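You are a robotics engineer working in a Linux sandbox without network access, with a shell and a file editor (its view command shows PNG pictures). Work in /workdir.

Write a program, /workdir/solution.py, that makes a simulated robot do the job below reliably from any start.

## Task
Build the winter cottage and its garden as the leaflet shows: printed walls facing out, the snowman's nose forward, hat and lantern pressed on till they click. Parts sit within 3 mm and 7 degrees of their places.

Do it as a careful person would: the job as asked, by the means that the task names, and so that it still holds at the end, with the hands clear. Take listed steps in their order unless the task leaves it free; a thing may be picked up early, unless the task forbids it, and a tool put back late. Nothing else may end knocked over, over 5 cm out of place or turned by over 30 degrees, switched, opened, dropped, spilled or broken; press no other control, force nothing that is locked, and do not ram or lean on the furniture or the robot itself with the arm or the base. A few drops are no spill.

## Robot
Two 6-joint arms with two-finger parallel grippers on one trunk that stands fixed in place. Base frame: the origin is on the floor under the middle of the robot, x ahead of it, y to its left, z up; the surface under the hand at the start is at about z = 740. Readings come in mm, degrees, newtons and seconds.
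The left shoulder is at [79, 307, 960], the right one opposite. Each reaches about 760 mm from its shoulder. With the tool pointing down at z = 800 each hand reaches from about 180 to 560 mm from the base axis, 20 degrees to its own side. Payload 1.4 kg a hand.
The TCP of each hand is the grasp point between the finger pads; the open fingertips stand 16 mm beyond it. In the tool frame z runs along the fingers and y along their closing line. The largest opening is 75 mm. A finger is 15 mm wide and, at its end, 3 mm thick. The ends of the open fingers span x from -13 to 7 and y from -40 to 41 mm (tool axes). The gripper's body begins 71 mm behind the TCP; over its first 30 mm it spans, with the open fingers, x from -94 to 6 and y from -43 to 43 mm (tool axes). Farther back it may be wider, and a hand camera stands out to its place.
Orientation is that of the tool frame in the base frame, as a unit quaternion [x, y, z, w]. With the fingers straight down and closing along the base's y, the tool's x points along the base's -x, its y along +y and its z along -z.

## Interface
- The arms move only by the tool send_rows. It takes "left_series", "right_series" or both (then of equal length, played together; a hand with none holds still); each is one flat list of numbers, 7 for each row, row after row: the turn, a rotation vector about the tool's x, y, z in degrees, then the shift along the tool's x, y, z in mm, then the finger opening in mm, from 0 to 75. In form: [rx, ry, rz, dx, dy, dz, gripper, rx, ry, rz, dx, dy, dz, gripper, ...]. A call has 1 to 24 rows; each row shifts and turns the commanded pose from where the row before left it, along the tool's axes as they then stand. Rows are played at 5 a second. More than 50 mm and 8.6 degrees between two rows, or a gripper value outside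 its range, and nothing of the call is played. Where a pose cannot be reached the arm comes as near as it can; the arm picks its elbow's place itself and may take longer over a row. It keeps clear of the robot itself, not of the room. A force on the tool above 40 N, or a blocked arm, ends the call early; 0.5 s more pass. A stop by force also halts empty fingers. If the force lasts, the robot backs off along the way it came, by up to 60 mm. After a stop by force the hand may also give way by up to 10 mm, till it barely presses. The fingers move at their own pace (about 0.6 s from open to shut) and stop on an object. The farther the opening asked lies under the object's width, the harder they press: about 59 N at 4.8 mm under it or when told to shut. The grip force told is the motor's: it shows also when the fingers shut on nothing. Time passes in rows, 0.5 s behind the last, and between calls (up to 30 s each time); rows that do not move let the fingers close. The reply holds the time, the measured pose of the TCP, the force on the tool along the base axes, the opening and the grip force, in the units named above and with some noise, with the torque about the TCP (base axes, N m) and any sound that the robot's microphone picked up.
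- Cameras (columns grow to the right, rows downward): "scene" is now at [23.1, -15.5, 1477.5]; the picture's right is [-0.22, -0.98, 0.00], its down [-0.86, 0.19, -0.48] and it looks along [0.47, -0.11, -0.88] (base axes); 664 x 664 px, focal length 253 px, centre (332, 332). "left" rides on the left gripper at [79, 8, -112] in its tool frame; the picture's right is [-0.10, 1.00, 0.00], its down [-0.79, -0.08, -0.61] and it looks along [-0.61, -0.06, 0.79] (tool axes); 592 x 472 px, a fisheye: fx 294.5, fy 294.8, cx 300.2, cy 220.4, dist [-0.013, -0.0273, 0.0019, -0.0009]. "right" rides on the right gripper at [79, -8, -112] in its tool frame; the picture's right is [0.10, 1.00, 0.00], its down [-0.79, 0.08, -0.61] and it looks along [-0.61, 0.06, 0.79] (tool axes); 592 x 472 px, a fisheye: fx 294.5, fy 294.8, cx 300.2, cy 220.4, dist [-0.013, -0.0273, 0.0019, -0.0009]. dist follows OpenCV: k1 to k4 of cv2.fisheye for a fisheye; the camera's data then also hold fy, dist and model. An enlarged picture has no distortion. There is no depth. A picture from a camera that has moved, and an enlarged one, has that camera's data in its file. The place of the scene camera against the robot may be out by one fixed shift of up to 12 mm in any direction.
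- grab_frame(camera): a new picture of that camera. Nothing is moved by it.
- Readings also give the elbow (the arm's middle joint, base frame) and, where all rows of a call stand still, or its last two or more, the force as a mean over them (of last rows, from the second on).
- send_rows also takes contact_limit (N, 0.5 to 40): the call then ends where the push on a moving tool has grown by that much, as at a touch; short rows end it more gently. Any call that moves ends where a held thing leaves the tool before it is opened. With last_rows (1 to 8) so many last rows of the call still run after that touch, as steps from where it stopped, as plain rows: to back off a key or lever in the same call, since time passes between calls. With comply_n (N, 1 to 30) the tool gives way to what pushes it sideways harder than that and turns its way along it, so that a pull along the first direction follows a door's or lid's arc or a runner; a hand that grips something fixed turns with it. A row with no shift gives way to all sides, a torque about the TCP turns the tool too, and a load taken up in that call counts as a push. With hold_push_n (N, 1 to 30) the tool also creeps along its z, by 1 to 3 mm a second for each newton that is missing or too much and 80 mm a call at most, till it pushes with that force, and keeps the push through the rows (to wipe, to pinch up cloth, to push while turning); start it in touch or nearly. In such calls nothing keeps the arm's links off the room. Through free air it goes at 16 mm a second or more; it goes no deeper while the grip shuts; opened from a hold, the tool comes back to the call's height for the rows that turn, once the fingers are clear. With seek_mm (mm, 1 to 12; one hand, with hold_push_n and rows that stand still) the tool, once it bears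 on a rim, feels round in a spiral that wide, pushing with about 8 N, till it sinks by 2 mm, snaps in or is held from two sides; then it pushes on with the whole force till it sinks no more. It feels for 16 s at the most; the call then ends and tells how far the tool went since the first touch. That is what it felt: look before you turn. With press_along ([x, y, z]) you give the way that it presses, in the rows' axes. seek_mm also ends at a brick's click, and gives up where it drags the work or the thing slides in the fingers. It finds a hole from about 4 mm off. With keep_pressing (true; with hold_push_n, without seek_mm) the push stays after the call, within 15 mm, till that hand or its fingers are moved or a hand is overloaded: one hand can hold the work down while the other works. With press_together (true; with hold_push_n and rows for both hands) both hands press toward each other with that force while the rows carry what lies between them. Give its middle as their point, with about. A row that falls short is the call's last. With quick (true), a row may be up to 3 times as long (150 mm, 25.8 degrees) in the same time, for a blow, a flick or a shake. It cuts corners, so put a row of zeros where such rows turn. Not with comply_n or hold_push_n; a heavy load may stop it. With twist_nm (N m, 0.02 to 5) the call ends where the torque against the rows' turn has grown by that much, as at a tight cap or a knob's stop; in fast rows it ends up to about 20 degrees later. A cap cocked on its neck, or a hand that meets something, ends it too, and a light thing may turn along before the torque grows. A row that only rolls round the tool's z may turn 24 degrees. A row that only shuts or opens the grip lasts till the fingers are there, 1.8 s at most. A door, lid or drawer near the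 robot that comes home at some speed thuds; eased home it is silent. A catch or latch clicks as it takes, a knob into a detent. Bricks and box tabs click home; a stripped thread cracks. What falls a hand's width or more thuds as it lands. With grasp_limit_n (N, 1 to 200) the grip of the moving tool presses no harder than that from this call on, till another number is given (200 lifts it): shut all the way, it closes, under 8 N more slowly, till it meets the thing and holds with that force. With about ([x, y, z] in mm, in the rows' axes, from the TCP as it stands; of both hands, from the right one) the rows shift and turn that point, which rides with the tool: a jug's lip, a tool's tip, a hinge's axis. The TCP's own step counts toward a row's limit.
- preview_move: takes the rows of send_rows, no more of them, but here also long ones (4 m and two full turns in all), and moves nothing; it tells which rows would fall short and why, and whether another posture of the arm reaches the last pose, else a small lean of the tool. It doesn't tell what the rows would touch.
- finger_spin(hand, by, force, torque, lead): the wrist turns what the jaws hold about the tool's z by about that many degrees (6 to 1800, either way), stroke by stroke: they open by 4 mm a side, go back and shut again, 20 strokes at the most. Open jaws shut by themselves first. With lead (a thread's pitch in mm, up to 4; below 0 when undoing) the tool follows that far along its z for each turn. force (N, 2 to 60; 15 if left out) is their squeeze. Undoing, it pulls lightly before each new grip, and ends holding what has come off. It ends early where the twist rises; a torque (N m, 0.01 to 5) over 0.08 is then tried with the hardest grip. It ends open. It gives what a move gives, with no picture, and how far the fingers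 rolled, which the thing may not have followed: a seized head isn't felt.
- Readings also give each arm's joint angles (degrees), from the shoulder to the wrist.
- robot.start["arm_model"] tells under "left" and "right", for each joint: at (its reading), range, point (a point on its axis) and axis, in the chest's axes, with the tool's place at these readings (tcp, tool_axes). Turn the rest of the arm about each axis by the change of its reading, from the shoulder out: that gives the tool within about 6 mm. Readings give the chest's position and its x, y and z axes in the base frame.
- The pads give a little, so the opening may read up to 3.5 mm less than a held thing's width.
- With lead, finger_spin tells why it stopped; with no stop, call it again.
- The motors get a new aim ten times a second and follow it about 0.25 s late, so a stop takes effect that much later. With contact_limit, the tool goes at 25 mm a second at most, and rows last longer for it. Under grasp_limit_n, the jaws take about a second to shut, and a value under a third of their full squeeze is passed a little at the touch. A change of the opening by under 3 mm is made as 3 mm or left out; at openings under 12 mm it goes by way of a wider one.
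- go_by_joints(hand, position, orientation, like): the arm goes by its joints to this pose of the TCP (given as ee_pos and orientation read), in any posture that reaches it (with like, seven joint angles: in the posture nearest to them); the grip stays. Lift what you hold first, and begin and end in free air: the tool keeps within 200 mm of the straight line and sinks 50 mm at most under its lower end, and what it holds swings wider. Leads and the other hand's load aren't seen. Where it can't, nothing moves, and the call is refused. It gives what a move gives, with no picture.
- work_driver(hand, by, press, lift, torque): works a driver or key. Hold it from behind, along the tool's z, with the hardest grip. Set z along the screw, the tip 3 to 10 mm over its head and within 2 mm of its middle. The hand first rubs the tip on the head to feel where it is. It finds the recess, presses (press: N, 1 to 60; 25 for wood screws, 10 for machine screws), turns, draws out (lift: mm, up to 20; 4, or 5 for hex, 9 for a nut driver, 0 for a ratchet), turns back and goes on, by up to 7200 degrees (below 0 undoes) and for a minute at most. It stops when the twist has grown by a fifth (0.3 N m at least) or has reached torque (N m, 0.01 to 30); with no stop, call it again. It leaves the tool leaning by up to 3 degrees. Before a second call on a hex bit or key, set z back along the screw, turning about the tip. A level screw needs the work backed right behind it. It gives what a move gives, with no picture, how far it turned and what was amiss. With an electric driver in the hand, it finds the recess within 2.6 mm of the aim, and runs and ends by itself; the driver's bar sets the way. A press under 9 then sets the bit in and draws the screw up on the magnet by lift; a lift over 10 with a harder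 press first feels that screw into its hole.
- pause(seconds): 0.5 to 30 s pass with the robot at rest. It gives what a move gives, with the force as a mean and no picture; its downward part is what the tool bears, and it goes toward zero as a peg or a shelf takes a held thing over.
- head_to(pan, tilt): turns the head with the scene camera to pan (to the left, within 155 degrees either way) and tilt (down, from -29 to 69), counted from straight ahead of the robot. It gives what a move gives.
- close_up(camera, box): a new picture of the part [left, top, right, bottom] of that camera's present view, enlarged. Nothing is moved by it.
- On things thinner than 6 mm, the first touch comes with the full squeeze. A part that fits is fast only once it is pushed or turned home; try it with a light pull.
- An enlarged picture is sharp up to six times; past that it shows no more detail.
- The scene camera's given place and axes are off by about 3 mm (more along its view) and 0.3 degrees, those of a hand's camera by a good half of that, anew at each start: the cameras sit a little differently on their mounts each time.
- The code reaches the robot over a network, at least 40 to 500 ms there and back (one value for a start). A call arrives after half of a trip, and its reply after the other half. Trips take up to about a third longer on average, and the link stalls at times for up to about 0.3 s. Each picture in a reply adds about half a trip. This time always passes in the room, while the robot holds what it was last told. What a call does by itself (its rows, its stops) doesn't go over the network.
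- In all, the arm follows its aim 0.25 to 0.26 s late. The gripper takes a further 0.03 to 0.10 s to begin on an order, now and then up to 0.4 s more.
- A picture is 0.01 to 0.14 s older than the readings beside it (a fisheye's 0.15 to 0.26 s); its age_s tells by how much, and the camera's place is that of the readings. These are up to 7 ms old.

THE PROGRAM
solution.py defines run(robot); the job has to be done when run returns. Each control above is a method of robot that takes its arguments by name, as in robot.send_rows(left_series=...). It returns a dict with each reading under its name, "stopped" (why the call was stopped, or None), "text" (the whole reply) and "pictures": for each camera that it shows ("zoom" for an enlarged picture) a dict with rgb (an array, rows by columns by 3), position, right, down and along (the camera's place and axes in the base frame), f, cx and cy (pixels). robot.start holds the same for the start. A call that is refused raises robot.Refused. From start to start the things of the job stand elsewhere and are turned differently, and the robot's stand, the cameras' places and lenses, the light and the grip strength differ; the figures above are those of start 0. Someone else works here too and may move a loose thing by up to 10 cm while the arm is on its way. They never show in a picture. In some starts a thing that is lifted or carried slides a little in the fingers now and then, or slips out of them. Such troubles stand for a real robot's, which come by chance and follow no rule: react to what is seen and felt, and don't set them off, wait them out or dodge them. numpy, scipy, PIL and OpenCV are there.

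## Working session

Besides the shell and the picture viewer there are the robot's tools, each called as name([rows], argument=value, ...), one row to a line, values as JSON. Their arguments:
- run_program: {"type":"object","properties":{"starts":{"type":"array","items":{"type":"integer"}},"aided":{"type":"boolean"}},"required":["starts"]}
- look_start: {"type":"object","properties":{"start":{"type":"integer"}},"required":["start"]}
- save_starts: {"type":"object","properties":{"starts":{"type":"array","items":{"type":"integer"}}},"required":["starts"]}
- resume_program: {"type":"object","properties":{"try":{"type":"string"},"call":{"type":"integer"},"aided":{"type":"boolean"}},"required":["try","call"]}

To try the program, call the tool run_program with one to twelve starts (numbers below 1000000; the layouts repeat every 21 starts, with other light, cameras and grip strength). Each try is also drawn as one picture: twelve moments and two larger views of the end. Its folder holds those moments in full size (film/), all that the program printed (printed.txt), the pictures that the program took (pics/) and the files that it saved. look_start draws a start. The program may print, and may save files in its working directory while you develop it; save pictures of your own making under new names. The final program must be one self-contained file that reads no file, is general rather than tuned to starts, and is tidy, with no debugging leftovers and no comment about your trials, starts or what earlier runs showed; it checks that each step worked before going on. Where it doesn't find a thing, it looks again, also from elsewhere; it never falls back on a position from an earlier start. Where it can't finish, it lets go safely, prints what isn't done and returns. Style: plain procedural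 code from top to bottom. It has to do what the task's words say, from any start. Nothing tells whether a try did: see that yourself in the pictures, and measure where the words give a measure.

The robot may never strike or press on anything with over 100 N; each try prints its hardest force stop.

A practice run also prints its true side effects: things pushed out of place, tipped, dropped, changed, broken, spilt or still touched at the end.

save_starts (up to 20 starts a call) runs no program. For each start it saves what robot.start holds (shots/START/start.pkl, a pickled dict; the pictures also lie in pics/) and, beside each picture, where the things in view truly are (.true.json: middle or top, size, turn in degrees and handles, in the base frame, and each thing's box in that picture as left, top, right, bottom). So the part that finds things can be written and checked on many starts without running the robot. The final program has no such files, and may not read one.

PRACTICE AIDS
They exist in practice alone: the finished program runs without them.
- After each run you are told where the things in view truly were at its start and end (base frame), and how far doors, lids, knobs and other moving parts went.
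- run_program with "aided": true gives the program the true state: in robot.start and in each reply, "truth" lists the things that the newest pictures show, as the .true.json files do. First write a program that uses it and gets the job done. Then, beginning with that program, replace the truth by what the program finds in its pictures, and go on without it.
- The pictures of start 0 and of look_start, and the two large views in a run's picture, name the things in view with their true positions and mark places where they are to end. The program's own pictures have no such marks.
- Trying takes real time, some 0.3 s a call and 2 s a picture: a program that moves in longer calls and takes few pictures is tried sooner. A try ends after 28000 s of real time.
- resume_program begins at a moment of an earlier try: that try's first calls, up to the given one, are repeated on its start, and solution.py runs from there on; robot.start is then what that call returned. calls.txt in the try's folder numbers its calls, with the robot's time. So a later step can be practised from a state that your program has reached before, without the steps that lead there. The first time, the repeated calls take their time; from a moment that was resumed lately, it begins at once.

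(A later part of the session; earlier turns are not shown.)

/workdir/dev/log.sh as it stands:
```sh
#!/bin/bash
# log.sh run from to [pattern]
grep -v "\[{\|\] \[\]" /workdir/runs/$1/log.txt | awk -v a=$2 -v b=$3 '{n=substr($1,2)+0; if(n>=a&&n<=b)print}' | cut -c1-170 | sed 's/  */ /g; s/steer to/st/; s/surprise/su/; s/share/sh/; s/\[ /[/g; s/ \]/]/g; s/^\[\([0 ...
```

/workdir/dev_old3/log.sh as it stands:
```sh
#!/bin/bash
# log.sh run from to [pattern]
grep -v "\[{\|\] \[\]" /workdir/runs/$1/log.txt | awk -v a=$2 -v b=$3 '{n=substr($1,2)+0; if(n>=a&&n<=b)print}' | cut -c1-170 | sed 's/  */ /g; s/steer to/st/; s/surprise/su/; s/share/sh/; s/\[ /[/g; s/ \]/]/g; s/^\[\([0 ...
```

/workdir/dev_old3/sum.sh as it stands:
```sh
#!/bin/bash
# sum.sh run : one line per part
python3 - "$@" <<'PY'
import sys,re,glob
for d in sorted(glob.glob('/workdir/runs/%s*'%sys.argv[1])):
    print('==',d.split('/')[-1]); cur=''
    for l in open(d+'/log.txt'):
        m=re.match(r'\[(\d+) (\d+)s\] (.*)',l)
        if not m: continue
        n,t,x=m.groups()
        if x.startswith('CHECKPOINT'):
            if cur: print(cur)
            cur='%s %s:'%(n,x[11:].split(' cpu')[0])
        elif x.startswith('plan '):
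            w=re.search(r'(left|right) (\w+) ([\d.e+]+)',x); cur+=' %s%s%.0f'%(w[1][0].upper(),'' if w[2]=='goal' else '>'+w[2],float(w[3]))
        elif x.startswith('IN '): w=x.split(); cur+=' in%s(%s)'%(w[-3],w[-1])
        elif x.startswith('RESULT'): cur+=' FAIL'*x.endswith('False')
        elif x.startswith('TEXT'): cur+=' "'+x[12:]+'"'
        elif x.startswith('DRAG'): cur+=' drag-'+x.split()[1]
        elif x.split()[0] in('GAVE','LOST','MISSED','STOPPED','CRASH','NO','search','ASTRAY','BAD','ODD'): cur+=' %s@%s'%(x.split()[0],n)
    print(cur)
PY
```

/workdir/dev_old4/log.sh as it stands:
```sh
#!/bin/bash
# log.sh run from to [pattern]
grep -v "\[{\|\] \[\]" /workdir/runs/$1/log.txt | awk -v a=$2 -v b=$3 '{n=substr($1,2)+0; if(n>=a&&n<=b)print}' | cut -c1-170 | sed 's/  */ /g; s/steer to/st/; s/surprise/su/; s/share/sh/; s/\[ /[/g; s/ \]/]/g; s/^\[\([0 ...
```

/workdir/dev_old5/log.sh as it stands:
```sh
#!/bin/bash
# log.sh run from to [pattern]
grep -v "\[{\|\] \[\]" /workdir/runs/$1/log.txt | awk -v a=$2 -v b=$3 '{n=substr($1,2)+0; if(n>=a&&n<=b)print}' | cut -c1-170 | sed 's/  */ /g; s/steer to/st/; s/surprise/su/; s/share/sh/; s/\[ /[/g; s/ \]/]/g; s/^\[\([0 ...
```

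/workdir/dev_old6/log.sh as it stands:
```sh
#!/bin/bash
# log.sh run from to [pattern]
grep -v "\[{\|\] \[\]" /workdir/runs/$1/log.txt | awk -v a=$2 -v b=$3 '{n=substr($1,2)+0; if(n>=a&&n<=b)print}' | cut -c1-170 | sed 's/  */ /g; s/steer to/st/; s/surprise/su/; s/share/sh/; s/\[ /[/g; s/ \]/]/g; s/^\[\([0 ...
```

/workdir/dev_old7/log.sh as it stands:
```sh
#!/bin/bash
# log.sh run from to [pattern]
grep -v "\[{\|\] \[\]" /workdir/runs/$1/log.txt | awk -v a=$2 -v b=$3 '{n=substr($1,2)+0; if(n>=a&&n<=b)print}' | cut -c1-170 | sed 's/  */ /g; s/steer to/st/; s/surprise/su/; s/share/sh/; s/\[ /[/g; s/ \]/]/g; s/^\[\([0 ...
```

run_program(starts=[100,101,102,103,105,106,107,108,110,113,114,116])

```text
start 100: the program ran to its end; ended at 1488 s after 806 calls; force stops 0; side effects: none; picture: runs/031_start100/film.png
truly, at the start (base frame, mm): snowy garden base middle [438.0, 4.0, 749.0], turned -91.0 degrees; door gable middle [522.0, 303.0, 800.0], turned -91.0 degrees; window gable middle [562.0, 302.0, 800.0], turned -91.0 degrees; side wall middle [442.0, 305.0, 780.0], turned -91.0 degrees; side wall middle [482.0, 304.0, 780.0], turned -91.0 degrees; picket fence middle [440.0, 201.0, 767.0], turned -91.0 degrees; picket fence middle [480.0, 200.0, 767.0], turned -91.0 degrees; picket fence middle [520.0, 199.0, 767.0], turned -91.0 degrees; picket fence middle [560.0, 198.0, 767.0], turned -91.0 degrees; cottage roof middle [323.0, 234.0, 778.0], turned -118.0 degrees; battery tea light middle [285.0, -152.0, 758.0], turned -152.0 degrees; green paper tree middle [271.0, -224.0, 788.0], turned -51.0 degrees; teal paper tree middle [550.0, -265.0, 784.0], turned -90.0 degrees; gold paper tree middle [665.0, -260.0, 770.0], turned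 -63.0 degrees; snowman body middle [331.0, -225.0, 772.0], turned -135.0 degrees; snowman head middle [343.0, -317.0, 749.0], turned 57.0 degrees
truly, at the end (base frame, mm): snowy garden base middle [438.0, 4.0, 749.0], turned -91.0 degrees; door gable middle [438.0, 4.0, 802.0], turned -92.0 degrees; side wall middle [474.0, 41.0, 782.0], turned 179.0 degrees; picket fence middle [402.0, -112.0, 769.0], turned -1.0 degrees; picket fence middle [407.0, 121.0, 769.0], turned -1.0 degrees; picket fence middle [360.0, -62.0, 769.0], turned -91.0 degrees; picket fence middle [364.0, 73.0, 769.0], turned -91.0 degrees; cottage roof middle [472.0, 3.0, 844.0], turned -91.0 degrees; green paper tree middle [496.0, 97.0, 796.0], turned -2.0 degrees; teal paper tree middle [491.0, -92.0, 787.0], turned -101.0 degrees; gold paper tree middle [714.0, -253.0, 749.0], turned -89.0 degrees; snowman body middle [402.0, -66.0, 780.0], turned -105.0 degrees; snowman head middle [399.0, -66.0, 797.0], turned -91.0 degrees; lamp post middle [401.0, 42.0, 783.0], turned 140.0 degrees; gate post middle [363.0, 28.0, 775.0], turned -91.0 degrees; gate post middle [361.0, -18.0, 775.0], turned -1.0 degrees
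not done: gold tree

start 101: the program ran to its end; ended at 1752 s after 820 calls; force stops 0; side effects: none; picture: runs/031_start101/film.png
truly, at the start (base frame, mm): snowy garden base middle [497.0, -57.0, 749.0], turned -94.0 degrees; door gable middle [546.0, 263.0, 800.0], turned -94.0 degrees; window gable middle [585.0, 260.0, 800.0], turned -94.0 degrees; side wall middle [466.0, 269.0, 780.0], turned -94.0 degrees; side wall middle [506.0, 266.0, 780.0], turned -94.0 degrees; picket fence middle [458.0, 165.0, 767.0], turned -94.0 degrees; picket fence middle [498.0, 162.0, 767.0], turned -94.0 degrees; picket fence middle [538.0, 159.0, 767.0], turned -94.0 degrees; picket fence middle [578.0, 156.0, 767.0], turned -94.0 degrees; cottage roof middle [333.0, 142.0, 778.0], turned -87.0 degrees; battery tea light middle [312.0, 244.0, 758.0], turned 131.0 degrees; green paper tree middle [635.0, -456.0, 788.0], turned 63.0 degrees; teal paper tree middle [683.0, -304.0, 779.0], turned 13.0 degrees; gold paper tree middle [367.0, -413.0, 770.0], turned -18.0 degrees; snowman body middle [352.0, -191.0, 772.0], turned -147.0 degrees; snowman head middle [303.0, -84.0, 749.0], turned -112.0 degrees
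truly, at the end (base frame, mm): snowy garden base middle [479.0, -57.0, 749.0], turned -94.0 degrees; door gable middle [479.0, -57.0, 802.0], turned -95.0 degrees; side wall middle [516.0, -21.0, 782.0], turned 176.0 degrees; picket fence middle [436.0, -172.0, 769.0], turned 176.0 degrees; picket fence middle [453.0, 62.0, 769.0], turned -4.0 degrees; picket fence middle [398.0, -120.0, 769.0], turned -94.0 degrees; picket fence middle [408.0, 16.0, 769.0], turned -94.0 degrees; cottage roof middle [513.0, -60.0, 844.0], turned -94.0 degrees; green paper tree middle [542.0, 32.0, 796.0], turned 69.0 degrees; teal paper tree middle [527.0, -155.0, 787.0], turned 29.0 degrees; gold paper tree middle [468.0, 21.0, 778.0], turned -142.0 degrees; snowman body middle [440.0, -125.0, 780.0], turned -131.0 degrees; snowman head middle [436.0, -124.0, 797.0], turned -95.0 degrees; lamp post middle [444.0, -16.0, 783.0], turned -15.0 degrees; gate post middle [405.0, -29.0, 775.0], turned -94.0 degrees; gate post middle [401.0, -75.0, 775.0], turned -5.0 degrees
every part was seen in its place

start 102: the program ran to its end; ended at 1550 s after 785 calls; force stops 0; side effects: none; picture: runs/031_start102/film.png
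truly, at the start (base frame, mm): snowy garden base middle [454.0, -72.0, 749.0], turned -94.0 degrees; door gable middle [468.0, 275.0, 800.0], turned -91.0 degrees; window gable middle [508.0, 274.0, 800.0], turned -91.0 degrees; side wall middle [388.0, 277.0, 780.0], turned -91.0 degrees; side wall middle [428.0, 276.0, 780.0], turned -91.0 degrees; picket fence middle [386.0, 173.0, 767.0], turned -91.0 degrees; picket fence middle [426.0, 172.0, 767.0], turned -91.0 degrees; picket fence middle [466.0, 171.0, 767.0], turned -91.0 degrees; picket fence middle [506.0, 170.0, 767.0], turned -91.0 degrees; cottage roof middle [262.0, 119.0, 778.0], turned -87.0 degrees; battery tea light middle [309.0, 216.0, 758.0], turned 29.0 degrees; green paper tree middle [284.0, -229.0, 788.0], turned -148.0 degrees; teal paper tree middle [268.0, -310.0, 779.0], turned 178.0 degrees; gold paper tree middle [575.0, -327.0, 770.0], turned -95.0 degrees; snowman body middle [444.0, -455.0, 772.0], turned -169.0 degrees; snowman head middle [232.0, -391.0, 749.0], turned -77.0 degrees
truly, at the end (base frame, mm): snowy garden base middle [454.0, -72.0, 749.0], turned -94.0 degrees; door gable middle [455.0, -72.0, 802.0], turned -94.0 degrees; window gable middle [524.0, -77.0, 802.0], turned 86.0 degrees; side wall middle [486.0, -113.0, 782.0], turned -4.0 degrees; side wall middle [492.0, -36.0, 782.0], turned 176.0 degrees; picket fence middle [412.0, -186.0, 769.0], turned 175.0 degrees; picket fence middle [429.0, 47.0, 769.0], turned -4.0 degrees; picket fence middle [373.0, -134.0, 769.0], turned -94.0 degrees; picket fence middle [383.0, 1.0, 769.0], turned -94.0 degrees; cottage roof middle [488.0, -75.0, 845.0], turned -94.0 degrees; green paper tree middle [516.0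, 18.0, 796.0], turned -113.0 degrees; teal paper tree middle [503.0, -170.0, 787.0], turned -166.0 degrees; gold paper tree middle [443.0, 6.0, 778.0], turned -19.0 degrees; snowman body middle [415.0, -139.0, 780.0], turned -92.0 degrees; snowman head middle [412.0, -139.0, 797.0], turned -94.0 degrees; lamp post middle [420.0, -31.0, 783.0], turned -167.0 degrees
every part was seen in its place

start 103: the program ran to its end; ended at 1647 s after 756 calls; force stops 0; side effects: none; picture: runs/031_start103/film.png
truly, at the start (base frame, mm): snowy garden base middle [418.0, -12.0, 749.0], turned -89.0 degrees; door gable middle [485.0, 322.0, 800.0], turned -92.0 degrees; window gable middle [525.0, 320.0, 800.0], turned -92.0 degrees; side wall middle [405.0, 325.0, 780.0], turned -92.0 degrees; side wall middle [445.0, 323.0, 780.0], turned -92.0 degrees; picket fence middle [401.0, 221.0, 767.0], turned -92.0 degrees; picket fence middle [441.0, 219.0, 767.0], turned -92.0 degrees; picket fence middle [481.0, 218.0, 767.0], turned -92.0 degrees; picket fence middle [521.0, 216.0, 767.0], turned -92.0 degrees; cottage roof middle [288.0, 293.0, 778.0], turned 122.0 degrees; battery tea light middle [269.0, 99.0, 758.0], turned 117.0 degrees; green paper tree middle [237.0, -231.0, 788.0], turned 170.0 degrees; teal paper tree middle [612.0, -196.0, 779.0], turned 80.0 degrees; gold paper tree middle [217.0, -119.0, 770.0], turned 28.0 degrees; snowman body middle [630.0, -318.0, 772.0], turned 118.0 degrees; snowman head middle [217.0, 46.0, 749.0], turned 2.0 degrees
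truly, at the end (base frame, mm): snowy garden base middle [418.0, -12.0, 749.0], turned -89.0 degrees; door gable middle [418.0, -12.0, 802.0], turned -89.0 degrees; side wall middle [452.0, 27.0, 782.0], turned -179.0 degrees; picket fence middle [387.0, -130.0, 769.0], turned 1.0 degrees; picket fence middle [382.0, 104.0, 769.0], turned 2.0 degrees; picket fence middle [343.0, -82.0, 769.0], turned -89.0 degrees; picket fence middle [340.0, 54.0, 769.0], turned -89.0 degrees; cottage roof middle [454.0, -11.0, 844.0], turned 91.0 degrees; green paper tree middle [471.0, 83.0, 796.0], turned -138.0 degrees; teal paper tree middle [476.0, -105.0, 787.0], turned 82.0 degrees; gold paper tree middle [400.0, 66.0, 778.0], turned 40.0 degrees; snowman body middle [386.0, -83.0, 780.0], turned 160.0 degrees; lamp post middle [379.0, 25.0, 783.0], turned -125.0 degrees; gate post middle [341.0, 9.0, 775.0], turned -89.0 degrees; gate post middle [343.0, -37.0, 775.0], turned 1.0 degrees; snowman hat middle [386.0, -83.0, 812.0], turned 14.0 degrees
every part was seen in its place

start 105: the program ran to its end; ended at 2735 s after 1359 calls; force stops 0; side effects: none; picture: runs/031_start105/film.png
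truly, at the start (base frame, mm): snowy garden base middle [529.0, -127.0, 749.0], turned -89.0 degrees; door gable middle [563.0, 191.0, 800.0], turned -91.0 degrees; window gable middle [603.0, 190.0, 800.0], turned -91.0 degrees; side wall middle [483.0, 193.0, 780.0], turned -91.0 degrees; side wall middle [523.0, 192.0, 780.0], turned -91.0 degrees; picket fence middle [481.0, 89.0, 767.0], turned -91.0 degrees; picket fence middle [521.0, 88.0, 767.0], turned -91.0 degrees; picket fence middle [561.0, 87.0, 767.0], turned -91.0 degrees; picket fence middle [601.0, 86.0, 767.0], turned -91.0 degrees; cottage roof middle [365.0, 117.0, 778.0], turned 95.0 degrees; battery tea light middle [320.0, -8.0, 758.0], turned -101.0 degrees; green paper tree middle [394.0, -213.0, 788.0], turned -12.0 degrees; teal paper tree middle [349.0, -382.0, 779.0], turned 179.0 degrees; gold paper tree middle [389.0, -319.0, 770.0], turned 101.0 degrees; snowman body middle [571.0, -509.0, 772.0], turned -165.0 degrees; snowman head middle [369.0, -146.0, 749.0], turned 153.0 degrees
truly, at the end (base frame, mm): snowy garden base middle [566.0, -167.0, 755.0], turned -50.0 degrees; door gable middle [518.0, -195.0, 767.0], turned -58.0 degrees; window gable middle [408.0, -14.0, 741.0], turned 88.0 degrees; side wall middle [415.0, 179.0, 780.0], turned 97.0 degrees; side wall middle [454.0, 185.0, 780.0], turned 97.0 degrees; picket fence middle [427.0, 79.0, 767.0], turned -83.0 degrees; picket fence middle [467.0, 84.0, 767.0], turned -83.0 degrees; picket fence middle [507.0, 89.0, 767.0], turned -83.0 degrees; picket fence middle [546.0, 94.0, 767.0], turned -83.0 degrees; cottage roof middle [355.0, 115.0, 778.0], turned 98.0 degrees; battery tea light middle [593.0,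 -143.0, 778.0], turned -94.0 degrees; green paper tree middle [325.0, 7.0, 788.0], turned 2.0 degrees; teal paper tree middle [338.0, -285.0, 779.0], turned -154.0 degrees; gold paper tree middle [334.0, 214.0, 770.0], turned 180.0 degrees; snowman body middle [571.0, -509.0, 772.0], turned -165.0 degrees; snowman head middle [369.0, -146.0, 749.0], turned 153.0 degrees
not done: door gable, window gable, side wall 1, side wall 2, roof, green tree, teal tree, gold tree, snowman body, lamp post, lantern, snowman head, hat, gate post 1, gate post 2, fence 1, fence 2, fence 3, fence 4

start 106: the program ran to its end; ended at 1729 s after 907 calls; force stops 0; side effects: none; picture: runs/031_start106/film.png
truly, at the start (base frame, mm): snowy garden base middle [503.0, -128.0, 749.0], turned -87.0 degrees; door gable middle [568.0, 189.0, 800.0], turned -89.0 degrees; window gable middle [608.0, 189.0, 800.0], turned -89.0 degrees; side wall middle [488.0, 188.0, 780.0], turned -89.0 degrees; side wall middle [528.0, 188.0, 780.0], turned -89.0 degrees; picket fence middle [489.0, 84.0, 767.0], turned -89.0 degrees; picket fence middle [529.0, 84.0, 767.0], turned -89.0 degrees; picket fence middle [569.0, 85.0, 767.0], turned -89.0 degrees; picket fence middle [609.0, 85.0, 767.0], turned -89.0 degrees; cottage roof middle [381.0, 185.0, 778.0], turned 125.0 degrees; battery tea light middle [346.0, 5.0, 758.0], turned -36.0 degrees; green paper tree middle [655.0, -512.0, 788.0], turned -41.0 degrees; teal paper tree middle [663.0, -372.0, 779.0], turned 60.0 degrees; gold paper tree middle [444.0, -515.0, 770.0], turned 63.0 degrees; snowman body middle [655.0, -264.0, 772.0], turned 173.0 degrees; snowman head middle [367.0, -106.0, 749.0], turned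 -27.0 degrees
truly, at the end (base frame, mm): snowy garden base middle [485.0, -128.0, 749.0], turned -88.0 degrees; door gable middle [486.0, -128.0, 802.0], turned -88.0 degrees; window gable middle [555.0, -125.0, 802.0], turned 93.0 degrees; side wall middle [522.0, -165.0, 782.0], turned 2.0 degrees; side wall middle [518.0, -88.0, 782.0], turned -178.0 degrees; picket fence middle [456.0, -246.0, 769.0], turned 2.0 degrees; picket fence middle [446.0, -12.0, 769.0], turned 2.0 degrees; picket fence middle [412.0, -199.0, 769.0], turned -88.0 degrees; picket fence middle [407.0, -63.0, 769.0], turned -88.0 degrees; cottage roof middle [519.0, -126.0, 844.0], turned 92.0 degrees; green paper tree middle [537.0, -32.0, 796.0], turned -25.0 degrees; teal paper tree middle [545.0, -219.0, 787.0], turned 73.0 degrees; gold paper tree middle [466.0, -50.0, 778.0], turned 175.0 degrees; snowman body middle [455.0, -199.0, 780.0], turned -166.0 degrees; snowman head middle [451.0, -199.0, 797.0], turned -88.0 degrees; lamp post middle [446.0, -91.0, 783.0], turned -36.0 degrees
every part was seen in its place

start 107: the program ran to its end; ended at 1647 s after 889 calls; force stops 0; side effects: none; picture: runs/031_start107/film.png
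truly, at the start (base frame, mm): snowy garden base middle [436.0, -49.0, 749.0], turned -95.0 degrees; door gable middle [456.0, 260.0, 800.0], turned -87.0 degrees; window gable middle [495.0, 262.0, 800.0], turned -87.0 degrees; side wall middle [376.0, 255.0, 780.0], turned -87.0 degrees; side wall middle [416.0, 258.0, 780.0], turned -87.0 degrees; picket fence middle [382.0, 151.0, 767.0], turned -87.0 degrees; picket fence middle [422.0, 154.0, 767.0], turned -87.0 degrees; picket fence middle [462.0, 156.0, 767.0], turned -87.0 degrees; picket fence middle [502.0, 159.0, 767.0], turned -87.0 degrees; cottage roof middle [259.0, 193.0, 778.0], turned -86.0 degrees; battery tea light middle [248.0, 28.0, 758.0], turned -26.0 degrees; green paper tree middle [291.0, -320.0, 788.0], turned -99.0 degrees; teal paper tree middle [304.0, -235.0, 779.0], turned -44.0 degrees; gold paper tree middle [655.0, -399.0, 770.0], turned -4.0 degrees; snowman body middle [309.0, -401.0, 772.0], turned -17.0 degrees; snowman head middle [280.0, -138.0, 749.0], turned 177.0 degrees
truly, at the end (base frame, mm): snowy garden base middle [436.0, -48.0, 749.0], turned -95.0 degrees; door gable middle [436.0, -48.0, 802.0], turned -96.0 degrees; side wall middle [474.0, -13.0, 782.0], turned 175.0 degrees; picket fence middle [391.0, -162.0, 769.0], turned 174.0 degrees; picket fence middle [413.0, 71.0, 769.0], turned -5.0 degrees; picket fence middle [354.0, -109.0, 769.0], turned -95.0 degrees; picket fence middle [366.0, 26.0, 769.0], turned -95.0 degrees; cottage roof middle [469.0, -52.0, 844.0], turned -96.0 degrees; green paper tree middle [500.0, 40.0, 796.0], turned -131.0 degrees; teal paper tree middle [482.0, -147.0, 787.0], turned -69.0 degrees; gold paper tree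 middle [427.0, 31.0, 778.0], turned -29.0 degrees; snowman body middle [396.0, -115.0, 780.0], turned 78.0 degrees; snowman head middle [392.0, -115.0, 797.0], turned -94.0 degrees; lamp post middle [402.0, -7.0, 783.0], turned 94.0 degrees; gate post middle [362.0, -18.0, 775.0], turned -6.0 degrees; gate post middle [358.0, -65.0, 775.0], turned -5.0 degrees
every part was seen in its place

start 108: the program ran to its end; ended at 1466 s after 771 calls; force stops 0; side effects: none; picture: runs/031_start108/film.png
truly, at the start (base frame, mm): snowy garden base middle [396.0, -67.0, 749.0], turned -97.0 degrees; door gable middle [463.0, 265.0, 800.0], turned -85.0 degrees; window gable middle [502.0, 268.0, 800.0], turned -85.0 degrees; side wall middle [383.0, 258.0, 780.0], turned -85.0 degrees; side wall middle [423.0, 261.0, 780.0], turned -85.0 degrees; picket fence middle [392.0, 154.0, 767.0], turned -85.0 degrees; picket fence middle [432.0, 158.0, 767.0], turned -85.0 degrees; picket fence middle [472.0, 161.0, 767.0], turned -85.0 degrees; picket fence middle [512.0, 165.0, 767.0], turned -85.0 degrees; cottage roof middle [251.0, 168.0, 778.0], turned -99.0 degrees; battery tea light middle [223.0, -159.0, 758.0], turned -81.0 degrees; green paper tree middle [654.0, -246.0, 788.0], turned -159.0 degrees; teal paper tree middle [597.0, -476.0, 779.0], turned 110.0 degrees; gold paper tree middle [388.0, -434.0, 770.0], turned 168.0 degrees; snowman body middle [582.0, -237.0, 772.0], turned 9.0 degrees; snowman head middle [238.0, 1.0, 749.0], turned -95.0 degrees
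truly, at the end (base frame, mm): snowy garden base middle [396.0, -67.0, 749.0], turned -97.0 degrees; door gable middle [396.0, -67.0, 802.0], turned -98.0 degrees; side wall middle [435.0, -33.0, 782.0], turned 173.0 degrees; picket fence middle [347.0, -178.0, 769.0], turned 173.0 degrees; picket fence middle [377.0, 54.0, 769.0], turned -7.0 degrees; picket fence middle [311.0, -124.0, 769.0], turned -97.0 degrees; picket fence middle [329.0, 10.0, 769.0], turned -97.0 degrees; cottage roof middle [430.0, -71.0, 844.0], turned -97.0 degrees; green paper tree middle [463.0, 19.0, 796.0], turned 174.0 degrees; teal paper tree middle [439.0, -167.0, 787.0], turned 153.0 degrees; gold paper tree middle [390.0, 13.0, 778.0], turned -39.0 degrees; snowman body middle [353.0, -132.0, 780.0], turned 31.0 degrees; lamp post middle [363.0, -24.0, 783.0], turned -144.0 degrees; gate post middle [324.0, -34.0, 775.0], turned -8.0 degrees; gate post middle [317.0, -80.0, 775.0], turned -7.0 degrees; snowman hat middle [353.0, -132.0, 812.0], turned 1.0 degrees
every part was seen in its place

start 110: the program ran to its end; ended at 1429 s after 738 calls; force stops 0; side effects: none; picture: runs/031_start110/film.png
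truly, at the start (base frame, mm): snowy garden base middle [442.0, -62.0, 749.0], turned -92.0 degrees; door gable middle [530.0, 253.0, 800.0], turned -100.0 degrees; window gable middle [570.0, 246.0, 800.0], turned -100.0 degrees; side wall middle [452.0, 266.0, 780.0], turned -100.0 degrees; side wall middle [491.0, 260.0, 780.0], turned -100.0 degrees; picket fence middle [434.0, 164.0, 767.0], turned -100.0 degrees; picket fence middle [473.0, 157.0, 767.0], turned -100.0 degrees; picket fence middle [513.0, 150.0, 767.0], turned -100.0 degrees; picket fence middle [552.0, 144.0, 767.0], turned -100.0 degrees; cottage roof middle [332.0, 156.0, 778.0], turned -78.0 degrees; battery tea light middle [363.0, 258.0, 758.0], turned -21.0 degrees; green paper tree middle [553.0, -461.0, 788.0], turned 92.0 degrees; teal paper tree middle [550.0, -315.0, 784.0], turned -90.0 degrees; gold paper tree middle [624.0, -358.0, 770.0], turned -139.0 degrees; snowman body middle [360.0, -351.0, 755.0], turned -154.0 degrees; snowman head middle [300.0, 32.0, 749.0], turned -21.0 degrees
truly, at the end (base frame, mm): snowy garden base middle [441.0, -62.0, 749.0], turned -92.0 degrees; door gable middle [442.0, -62.0, 802.0], turned -91.0 degrees; side wall middle [477.0, -24.0, 782.0], turned 178.0 degrees; picket fence middle [404.0, -178.0, 769.0], turned 179.0 degrees; picket fence middle [411.0, 56.0, 769.0], turned -2.0 degrees; picket fence middle [364.0, -128.0, 769.0], turned -91.0 degrees; picket fence middle [367.0, 8.0, 769.0], turned -92.0 degrees; cottage roof middle [476.0, -63.0, 845.0], turned -92.0 degrees; green paper tree middle [500.0, 30.0, 796.0], turned 109.0 degrees; teal paper tree middle [495.0, -158.0, 787.0], turned -92.0 degrees; gold paper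 tree middle [427.0, 16.0, 778.0], turned -160.0 degrees; snowman body middle [406.0, -131.0, 780.0], turned -33.0 degrees; lamp post middle [405.0, -22.0, 783.0], turned 180.0 degrees; gate post middle [367.0, -37.0, 775.0], turned -92.0 degrees; gate post middle [365.0, -83.0, 775.0], turned -1.0 degrees; snowman hat middle [406.0, -131.0, 812.0], turned 130.0 degrees
every part was seen in its place

start 113: the program ran to its end; ended at 1685 s after 783 calls; force stops 0; side effects: none; picture: runs/031_start113/film.png
truly, at the start (base frame, mm): snowy garden base middle [453.0, -69.0, 749.0], turned -98.0 degrees; door gable middle [502.0, 267.0, 800.0], turned -92.0 degrees; window gable middle [542.0, 265.0, 800.0], turned -92.0 degrees; side wall middle [422.0, 269.0, 780.0], turned -92.0 degrees; side wall middle [462.0, 268.0, 780.0], turned -92.0 degrees; picket fence middle [419.0, 165.0, 767.0], turned -92.0 degrees; picket fence middle [459.0, 164.0, 767.0], turned -92.0 degrees; picket fence middle [499.0, 163.0, 767.0], turned -92.0 degrees; picket fence middle [539.0, 161.0, 767.0], turned -92.0 degrees; cottage roof middle [269.0, 182.0, 778.0], turned -98.0 degrees; battery tea light middle [280.0, -51.0, 758.0], turned 91.0 degrees; green paper tree middle [500.0, -257.0, 793.0], turned -91.0 degrees; teal paper tree middle [280.0, -379.0, 779.0], turned 113.0 degrees; gold paper tree middle [604.0, -338.0, 770.0], turned -33.0 degrees; snowman body middle [561.0, -467.0, 772.0], turned -115.0 degrees; snowman head middle [241.0, -258.0, 749.0], turned -7.0 degrees
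truly, at the end (base frame, mm): snowy garden base middle [453.0, -69.0, 749.0], turned -98.0 degrees; door gable middle [453.0, -69.0, 802.0], turned -98.0 degrees; side wall middle [482.0, -112.0, 782.0], turned -8.0 degrees; side wall middle [493.0, -36.0, 782.0], turned 172.0 degrees; picket fence middle [403.0, -180.0, 769.0], turned 172.0 degrees; picket fence middle [435.0, 52.0, 769.0], turned -8.0 degrees; picket fence middle [368.0, -125.0, 769.0], turned -98.0 degrees; picket fence middle [387.0, 9.0, 769.0], turned -98.0 degrees; cottage roof middle [487.0, -74.0, 844.0], turned -98.0 degrees; green paper tree middle [521.0, 16.0, 796.0], turned -89.0 degrees; teal paper tree middle [495.0, -170.0, 787.0], turned 127.0 degrees; gold paper tree middle [447.0, 11.0, 778.0], turned -2.0 degrees; snowman body middle [410.0, -134.0, 780.0], turned -63.0 degrees; snowman head middle [407.0, -133.0, 797.0], turned -98.0 degrees; lamp post middle [420.0, -25.0, 783.0], turned -169.0 degrees; gate post middle [381.0, -36.0, 775.0], turned -98.0 degrees
every part was seen in its place

start 114: the program ran to its end; ended at 1682 s after 890 calls; force stops 0; side effects: none; picture: runs/031_start114/film.png
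truly, at the start (base frame, mm): snowy garden base middle [490.0, -67.0, 749.0], turned -89.0 degrees; door gable middle [517.0, 263.0, 800.0], turned -87.0 degrees; window gable middle [557.0, 265.0, 800.0], turned -87.0 degrees; side wall middle [437.0, 258.0, 780.0], turned -87.0 degrees; side wall middle [477.0, 260.0, 780.0], turned -87.0 degrees; picket fence middle [443.0, 154.0, 767.0], turned -87.0 degrees; picket fence middle [483.0, 157.0, 767.0], turned -87.0 degrees; picket fence middle [523.0, 159.0, 767.0], turned -87.0 degrees; picket fence middle [563.0, 161.0, 767.0], turned -87.0 degrees; cottage roof middle [312.0, 247.0, 778.0], turned 22.0 degrees; battery tea light middle [313.0, 55.0, 758.0], turned 103.0 degrees; green paper tree middle [347.0, -266.0, 788.0], turned 134.0 degrees; teal paper tree middle [342.0, -185.0, 779.0], turned -93.0 degrees; gold paper tree middle [604.0, -296.0, 770.0], turned -110.0 degrees; snowman body middle [679.0, -373.0, 772.0], turned -16.0 degrees; snowman head middle [318.0, -42.0, 749.0], turned -162.0 degrees
truly, at the end (base frame, mm): snowy garden base middle [462.0, -66.0, 749.0], turned -89.0 degrees; door gable middle [460.0, -66.0, 802.0], turned -89.0 degrees; side wall middle [496.0, -26.0, 782.0], turned -179.0 degrees; picket fence middle [430.0, -183.0, 769.0], turned 1.0 degrees; picket fence middle [427.0, 51.0, 769.0], turned 1.0 degrees; picket fence middle [387.0, -135.0, 769.0], turned -89.0 degrees; picket fence middle [385.0, 2.0, 769.0], turned 91.0 degrees; cottage roof middle [496.0, -65.0, 845.0], turned 91.0 degrees; green paper tree middle [517.0, 29.0, 796.0], turned -163.0 degrees; teal paper tree middle [519.0, -158.0, 787.0], turned -112.0 degrees; gold paper tree middle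 [444.0, 12.0, 778.0], turned -158.0 degrees; snowman body middle [430.0, -136.0, 780.0], turned 14.0 degrees; snowman head middle [427.0, -136.0, 797.0], turned -91.0 degrees; lamp post middle [424.0, -28.0, 783.0], turned 74.0 degrees; gate post middle [386.0, -44.0, 775.0], turned -89.0 degrees; gate post middle [387.0, -90.0, 775.0], turned 1.0 degrees
every part was seen in its place

start 116: the program ran to its end; ended at 1517 s after 821 calls; force stops 0; side effects: none; picture: runs/031_start116/film.png
truly, at the start (base frame, mm): snowy garden base middle [499.0, -114.0, 749.0], turned -85.0 degrees; door gable middle [541.0, 226.0, 800.0], turned -89.0 degrees; window gable middle [581.0, 226.0, 800.0], turned -89.0 degrees; side wall middle [461.0, 225.0, 780.0], turned -89.0 degrees; side wall middle [501.0, 225.0, 780.0], turned -89.0 degrees; picket fence middle [462.0, 121.0, 767.0], turned -89.0 degrees; picket fence middle [502.0, 121.0, 767.0], turned -89.0 degrees; picket fence middle [542.0, 122.0, 767.0], turned -89.0 degrees; picket fence middle [582.0, 122.0, 767.0], turned -89.0 degrees; cottage roof middle [357.0, 184.0, 778.0], turned -54.0 degrees; battery tea light middle [356.0, -203.0, 758.0], turned -56.0 degrees; green paper tree middle [603.0, -487.0, 788.0], turned 81.0 degrees; teal paper tree middle [261.0, -239.0, 779.0], turned 88.0 degrees; gold paper tree middle [492.0, -512.0, 770.0], turned 159.0 degrees; snowman body middle [623.0, -321.0, 772.0], turned 96.0 degrees; snowman head middle [362.0, -365.0, 749.0], turned 28.0 degrees
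truly, at the end (base frame, mm): snowy garden base middle [499.0, -114.0, 749.0], turned -85.0 degrees; door gable middle [500.0, -114.0, 802.0], turned -85.0 degrees; window gable middle [569.0, -108.0, 802.0], turned 95.0 degrees; side wall middle [538.0, -149.0, 782.0], turned 5.0 degrees; side wall middle [531.0, -72.0, 782.0], turned -175.0 degrees; picket fence middle [476.0, -233.0, 769.0], turned -175.0 degrees; picket fence middle [455.0, 0.0, 769.0], turned 5.0 degrees; picket fence middle [430.0, -188.0, 769.0], turned -85.0 degrees; picket fence middle [418.0, -53.0, 769.0], turned -85.0 degrees; cottage roof middle [535.0, -111.0, 844.0], turned -85.0 degrees; green paper tree middle [547.0, -16.0, 796.0], turned 97.0 degrees; teal paper tree middle [563.0, -203.0, 787.0], turned 33.0 degrees; gold paper tree middle [476.0, -38.0, 778.0], turned -85.0 degrees; snowman body middle [472.0, -186.0, 780.0], turned 142.0 degrees; snowman head middle [469.0, -187.0, 797.0], turned -85.0 degrees; lamp post middle [459.0, -79.0, 783.0], turned 117.0 degrees
every part was seen in its place
```

```bash
cd /workdir; dev/sum.sh 031 | sed 's/ other@[0-9]*//g' | cut -c1-900
```

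```text
== 031_start100
155 side wall 1: L7 in6(0.8)
266 roof: BAD@272 ADJUST@272 BAD@291 ADJUST@291 BAD@307 ADJUST@307 L2 in0(-1.3)
411 gold tree: R6 STOPPED@416 MISSED@419 R8 NOPLAN@425 search@434 NOPLAN@438 FAIL
748 review: NOPLAN@762 FAIL
806 end: 1488
== 031_start101
46 tea light: L3 L3 in0(-0.9)
79 door gable: drag-rack L7 in0(0.4)
121 window gable: drag-base L>base18 in0(0.4) R5 in0(0.8)
278 roof: BAD@284 ADJUST@284 R3 in0(-1.0)
471 lantern: R10 "snap" in2(-1.1)
820 end: 1752
== 031_start102
213 roof: BAD@222 ADJUST@222 R2 in0(-1.9)
684 review: BAD@691 R2 in0(-1.4)
785 end: 1550
== 031_start103
 search@50 search@71
219 roof: BAD@228 ADJUST@228 L2 in0(-0.1)
602 fence 2: L1 in2(0.7)
756 end: 1647
== 031_start105
68 door gable: drag-rack L10 in0(-0.2)
107 window gable: R>None13 drag-base drag-base L>base21 in0(-0.1) R11 GAVE@196 GAVE@200 GAVE@204 GAVE@208 GAVE@212 GAVE@218 DUMP@218 search@232 NOPLAN@239 search@248 NOPLAN@255 FAIL
256 side wall 1: L>base14 GAVE@267 in0(0.4) L>base17 GAVE@295 in0(-0.2) R>base18 GAVE@329 GAVE@332 GAVE@336 in0(-1.2) L>base25 GAVE@364 GAVE@368 GAVE@372 in2(0.1) R>base32 GAVE@418 GAVE@422 GAVE@426 in0(-1.2) L>base40 GAVE@452 GAVE@455 in2(0.3) FAIL
485 side wall 2: L>base15 GAVE@496 GAVE@500 GAVE@504 in2(0.0) L>base26 GAVE@541 in3(0.4) L>base28 GAVE@596 GAVE@599 GAVE@603 in0(-1.0) R>base34 GAVE@634 GAVE@638 GAVE@642 GAVE@646 GAVE@649 in0(1.3) L>base41 GAVE@678 GAVE@681 in0(-0.0) L>base49 GAVE@706 in0(-0.
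722 roof: BAD@737 search@746 search@749 search@751 search@753 search@755 search@757 search@759 search@762 search@765 search@768 search@770 search@774 search@779 search@784 search@789 search@793 search@797 FAIL NOPLAN@797 FAIL FAIL
798 green tree: R2 GAVE@810 DUMP@810 search@824 L3 GAVE@841 DUMP@841 search@855 R5 GAVE@870 DUMP@870 search@884 L6 GAVE@903 DUMP@903 search@917 R7 GAVE@932 DUMP@932 search@946 L8 GAVE@964 DUMP@964 search@978 R8 GAVE@994 DUMP@994 search@1008 L9 GAVE@1025 DUMP@1
1031 teal tree: R1 GAVE@1046 R3 GAVE@1067 R4 GAVE@1088 R5 GAVE@1113 R6 GAVE@1136 R8 GAVE@1161 R9 GAVE@1183 R10 GAVE@1204 R11 GAVE@1227 R12 GAVE@1248 R13 GAVE@1269 FAIL
1279 gold tree: R1 GAVE@1290 L2 GAVE@1315 L4 GAVE@1335 FAIL
1345 snowman body: FAIL
1346 lamp post: FAIL
1347 lantern: FAIL
1348 snowman head: FAIL
1349 hat: FAIL
1350 gate post 1: FAIL
1351 gate post 2: FAIL
1352 fence 1: FAIL
1353 fence 2: FAIL
1354 fence 3: FAIL
1355 fence 4: FAIL
1356 review: FAIL FAIL FAIL FAIL FAIL FAIL FAIL FAIL FAIL FAIL FAIL FAIL FAIL FAIL FAIL
1359 end: 2735
== 031_start106
69 door gable: L>None12 drag-rack L9 in0(-0.3)
124 window gable: R>None13 drag-base L>base19 in0(1.3) R7 in1(-0.2)
326 roof: BAD@332 ADJUST@332 BAD@359 ADJUST@359 R2 SLID@393 in0(-1.1)
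907 end: 1728
== 031_start107
210 side wall 2: L10 SLID@274 GAVE@281 SLID@286 in0(1.7) R5 in0(0.6)
329 roof: BAD@336 ADJUST@336 R2 in0(-1.9)
524 lantern: R10 "snap" in7(-0.9)
889 end: 1646
== 031_start108
189 roof: BAD@198 ADJUST@198 BAD@219 ADJUST@219 R2 in0(-0.4)
394 lantern: R>None30 L8 SLID@436 "snap" in2(-1.2)
588 fence 1: R4 in2(0.6)
771 end: 1466
== 031_start110
228 roof: BAD@240 ADJUST@240 R3 in0(-0.8)
738 end: 1429
== 031_start113
247 roof: BAD@264 ADJUST@264 R2 in0(-1.3)
333 teal tree: R0 SLID@344 in1(0.8)
367 gold tree: R5 MISSED@373 R6 in0(0.6)
600 fence 1: R4 in2(0.5)
783 end: 1685
== 031_start114
101 window gable: drag-base drag-base L>base18 in0(1.3) R6 in0(0.6)
178 side wall 1: L>base15 in2(0.4) R4 in0(1.1)
278 roof: BAD@289 ADJUST@289 BAD@317 L10 in0(0.4) L5 in0(-1.9) BAD@373 R2 in0(-0.0)
402 green tree: R4 MISSED@408 L5 MISSED@419 R5 in0(-1.1)
523 lamp post: R4 SLID@536 in0(-0.6)
786 fence 4: L3 MISSED@794 L8 in0(0.4)
890 end: 1682
== 031_start116
78 door gable: L>None12 drag-rack L8 in0(0.1)
297 roof: BAD@307 ADJUST@307 R2 in0(-1.4)
488 lantern: L9 "snap" in2(-1.2)
821 end: 1516
```

View /workdir/runs/031_start105/film.png

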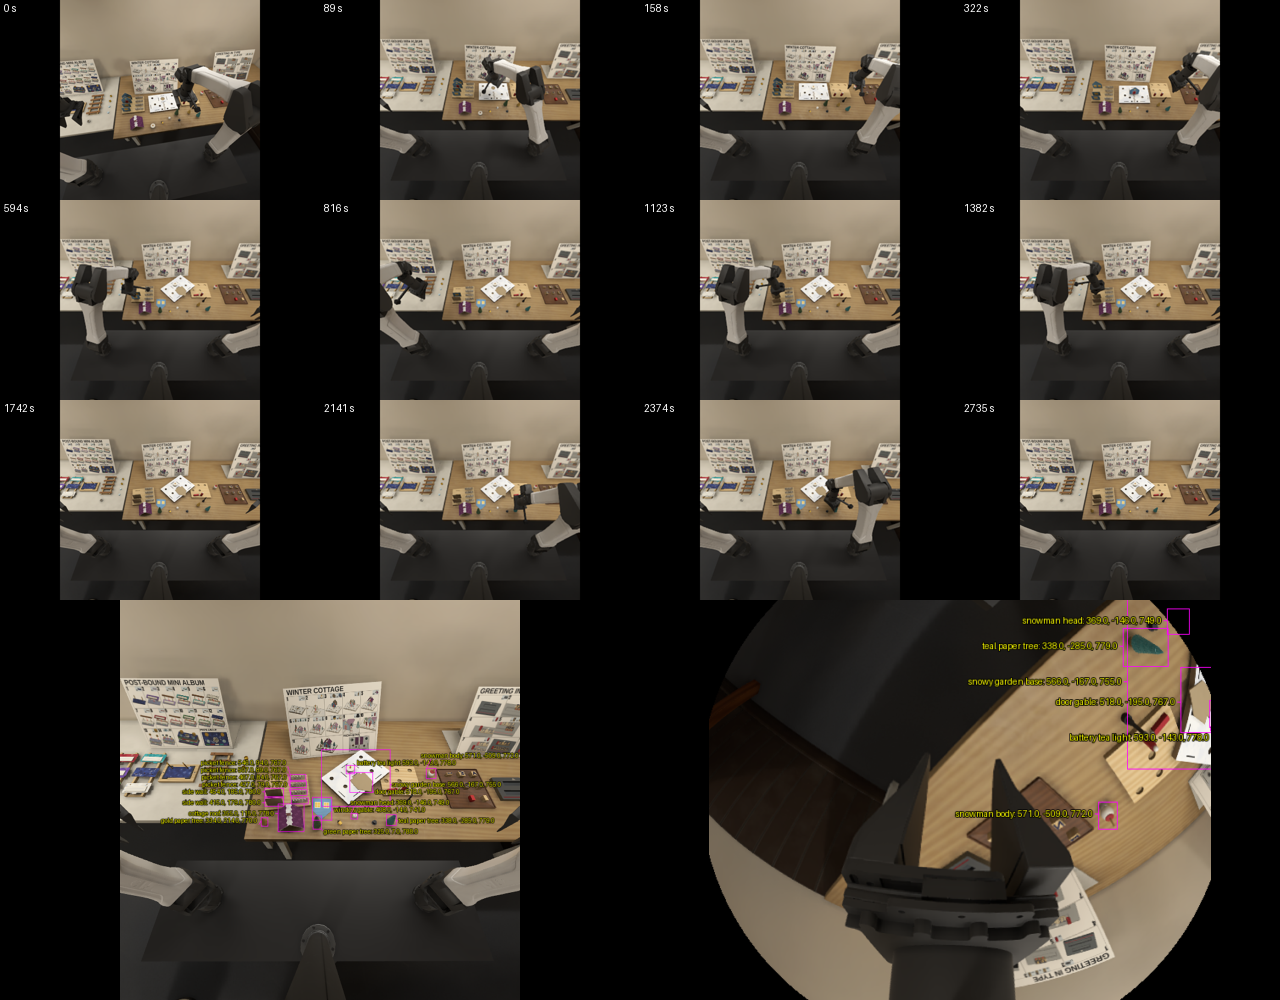

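```bash
cd /workdir; dev/log.sh 031_start105 120 205 | grep -v "inch " | cut -c1-220
```

```text
122 fit base sh 0.98 n 264 su 0.4 d [-0.1 0.4 0.2] [0.1 0. -0.]
122 fit held green tree sh 0.62 n 127 col 0.00 su 1.5 d [0.6 0.8 -1.] [0.1 -0.6 -0.]
124 st [0 0 -2] off [0.8 0.4 -1.4] [-0.8, -0.5, 4.2] 26.1
127 DRAG base door gable right [-40.1 0.23] -0.0057158919021662894
130 fit base sh 0.98 n 383 su 0.4 d [0.2 0.5 0.5] [0.1 -0.1 0.]
131 fit door gable sh 0.81 n 172 col 0.00 su 0.8 d [-0.2 -0.3 -0.] [0.1 -0. 0.]
133 gripped door gable 2.3 36.4
138 fit base sh 0.89 n 424 su 3.5 d [5.4 -0.2 0.5] [0.1 -0.6 -0.3]
138 fit base sh 0.92 n 425 su 1.4 d [5.5 0.1 0.2] [0.1 -0.5 -0.4]
138 dragged [10.62 -0.34] 0.203822935395803
138 DRAG base door gable right [-10.62 0.34] -0.203822935395803
140 fit base sh 0.96 n 411 su 0.9 d [1.1 -0.7 0.3] [-0. -0. -0.1]
141 fit door gable sh 0.82 n 175 col 0.00 su 1.8 d [-2.8 0.1 0.1] [-0.1 -3.5 0.1]
144 gripped door gable 2.3 36.0
149 fit base sh 0.89 n 428 su 3.1 d [5.5 -1.3 -0.5] [-0. -0.5 0.]
149 dragged [-0.53 0.6] -0.07464063431491742
149 plan window gable left base 20.8 [9. 65. 42. 70. 70. -80.]
153 ASTRAY left wanted [10.8 55.6 43.6 72.5 70.6 -77.] off [-0.3 -0.7 0. 0.2 -0.1 -0.2] 6.5
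156 fit rack sh 0.81 n 1271 su 0.7 d [1.4 1.1 0.2] [0. -0.1 0.1]
157 fit window gable sh 0.81 n 172 col 0.00 su 0.4 d [0.1 0.1 -0.] [-0.2 0.1 0.1]
162 gripped window gable 2.3 36.9
167 fit base sh 0.36 n 595 su 4.0 d [7.6 0.3 2.4] [-0.3 -0.8 0.4]
167 fit base sh 0.96 n 590 su 4.3 d [10.8 -1.2 -0.2] [0. -0.1 -0.2]
167 fit base sh 0.96 n 590 su 0.7 d [10.7 -1.2 0.2] [0.1 0. -0.2]
167 fit held window gable sh 0.90 n 144 col 0.00 su 1.5 d [0.2 -0.7 0.8] [0. 0.6 0.1]
169 fit base sh 0.98 n 363 su 0.5 d [-0.3 -1.3 -0.2] [-0. -0. -0.1]
171 dip to [2.5 -2.2 11.5 -4. -5.] off [0.9 -1.2 8.8]
171 touch -2.5 trim [0.6 0.1 -2.3]
174 dip to [2.5 -2.2 11.5 -4. -5.] off [3.1 -1.7 10.8]
175 st [0. 0. 4.] off [-0.3 1.1 1.2] [-4.3, 2.8, 1.2] 2.3
176 st [-0.1 0.6 -2.] off [-0.4 1.1 -0.1] [-3.1, 2.6, 4.8] 2.3
176 IN window gable attempt 0 high -0.1
179 plan window gable right goal 11.2 [41. 40. 95. 13. 115. 34.]
184 fit base sh 0.88 n 236 su 2.7 d [-4.9 -1.9 -1.3] [-0.5 0.4 -0.1]
185 fit window gable sh 0.87 n 304 col 0.00 su 0.7 d [0.2 -0. 0.1] [0.1 0.3 -0.1]
188 gripped window gable 2.3 36.0
189 ASTRAY right wanted [40.1 37.4 93.8 17.7 112.8 36.3] off [0. 1.5 0.4 -0.7 -0.4 -0.3] 14.5
191 ASTRAY right wanted [40. 37.4 93.8 17.6 112.8 36.3] off [-0. 1.2 0.1 0.3 -0.7 -0.6] 12.7
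196 fit base sh 0.09 n 384 su 1.7 d [0. 2.7 2.6] [0.3 -0.1 0.1]
196 fit base sh 0.12 n 384 su 1.1 d [-2.8 4.8 1.4] [0.3 0.3 0.3]
196 fit base sh 0.11 n 334 su 1.8 d [-23.2 6.7 2.1] [0.1 0.3 4.5]
196 GAVE UP window gable
200 fit base sh 0.08 n 543 su 1.1 d [-0.9 2. -0.2] [0.1 0.1 0.3]
200 fit base sh 0.08 n 521 su 0.7 d [-0.4 3. -0.4] [0.1 0. 0.4]
200 fit base sh 0.07 n 491 su 1.1 d [-1. 13.3 -2.5] [-0.3 0.5 -1.1]
200 GAVE UP window gable
204 fit base sh 0.05 n 283 su 0.7 d [-0.8 0.9 0.4] [0.1 -0. 0.2]
204 fit base sh 0.15 n 276 su 1.6 d [0.1 3.7 4.6] [0.6 0.1 -0.1]
204 fit base sh 0.14 n 322 su 0.8 d [6.6 11.1 1.3] [0.1 -0.3 -0.9]
204 GAVE UP window gable
```

```bash
cd /workdir; dev/log.sh 031_start100 405 440 | cut -c1-260; grep -n "survey\|front" runs/031_start100/log.txt
```

```text
405 st [-0.2 0.4 -2.] off [-0.1 -0.1 -2.2] [-4.2, -1.7, 3.7] 23.1
405 IN teal tree attempt 0 high -2.2
409 fit base sh 0.96 n 63 su 0.4 d [0.3 0.2 0.5] [0. -0.1 -0.]
410 fit teal tree sh 0.71 n 117 col 0.78 su 0.5 d [-0. -0. -0.3] [-0.2 0. -0.]
410 check teal tree shift 0.3 angle 0.2 True
410 RESULT teal tree True
411 CHECKPOINT gold tree cpu 44 MB 236
411 plan gold tree right goal 6.3 [2. 59. 72. 4. 85. -5.]
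414 fit gold tree sh 0.53 n 156 col 0.73 su 1.3 d [-3.5 -0.6 0.5] [0. -0. 0.]
414 fit gold tree sh 0.54 n 156 col 0.73 su 1.2 d [-2.9 -1.4 0.6] [0. -0. -0.]
415 inch 1.20 [-0. 0.8 0.9 -0. -0. -0.1]
416 STOPPED stopped in row 1 (right hand): the held thing left the tool; the commanded pose is now the measured one
418 gripped gold tree 0.0 17.2
419 MISSED gold tree
420 plan gold tree right goal 8.5 [10. 69. 51. 28. 123. 40.]
421 ASTRAY right wanted [12. 55.4 64.3 22.9 126.2 43.6] off [-0.2 -0.4 -0.6 0.2 -0.1 -0.] 7.3
425 fit gold tree sh 0.29 n 158 col 0.20 su 1.4 d [0.6 4.4 0.3] [-0. -0. 0.]
425 fit gold tree sh 0.20 n 155 col 0.13 su 0.4 d [-0.7 -1.2 -0.] [-0. 0. -0.]
425 other gold tree 0.29 against 0.10 [19. 42. 103.]
425 NO PLAN gold tree
434 search gold tree None 0.24 [693.79 -257.63 756.38] None
437 fit holder sh 0.70 n 91 su 1.4 d [-1.2 -3.6 -1.9] [-0. 0.2 -0.1]
438 fit gold tree sh 0.60 n 124 col 0.55 su 1.0 d [-1.8 2.1 -0.2] [0. 0. -0.4]
438 fit gold tree sh 0.60 n 124 col 0.56 su 0.2 d [0.1 -0.1 -0.1] [-0. 0. -0.3]
438 NO PLAN gold tree
438 RESULT gold tree False
439 CHECKPOINT snowman body cpu 48 MB 236
439 plan snowman body right goal 1.8 [14. 13. 145. -4. 87. -6.]
1:[13 13s] survey roof 0.93 None [333. 232. 740.]
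2:[13 13s] survey green tree 0.76 None [ 281. -226.  740.]
3:[13 13s] survey teal tree 1.3 holder [ 561. -267.  745.]
4:[13 13s] survey snowman body 0.64 None [ 341. -227.  740.]
5:[13 13s] survey tea light 0.33 None [ 296. -154.  740.]
6:[13 13s] survey gold tree 0.8 None [ 676. -262.  740.]
7:[13 13s] survey snowman head 0.63 None [ 351. -317.  740.]
8:[13 13s] survey lamp post 0.75 None [ 491. -398.  740.]
9:[13 13s] survey lantern 0.6 None [584. -52. 747.]
10:[13 13s] survey hat 0.68 None [283. -19. 740.]
21:[41 95s] front 240.0 band [-432.  371.] [array([16., -4., -1.]), array([34., -5., -5.])]
```

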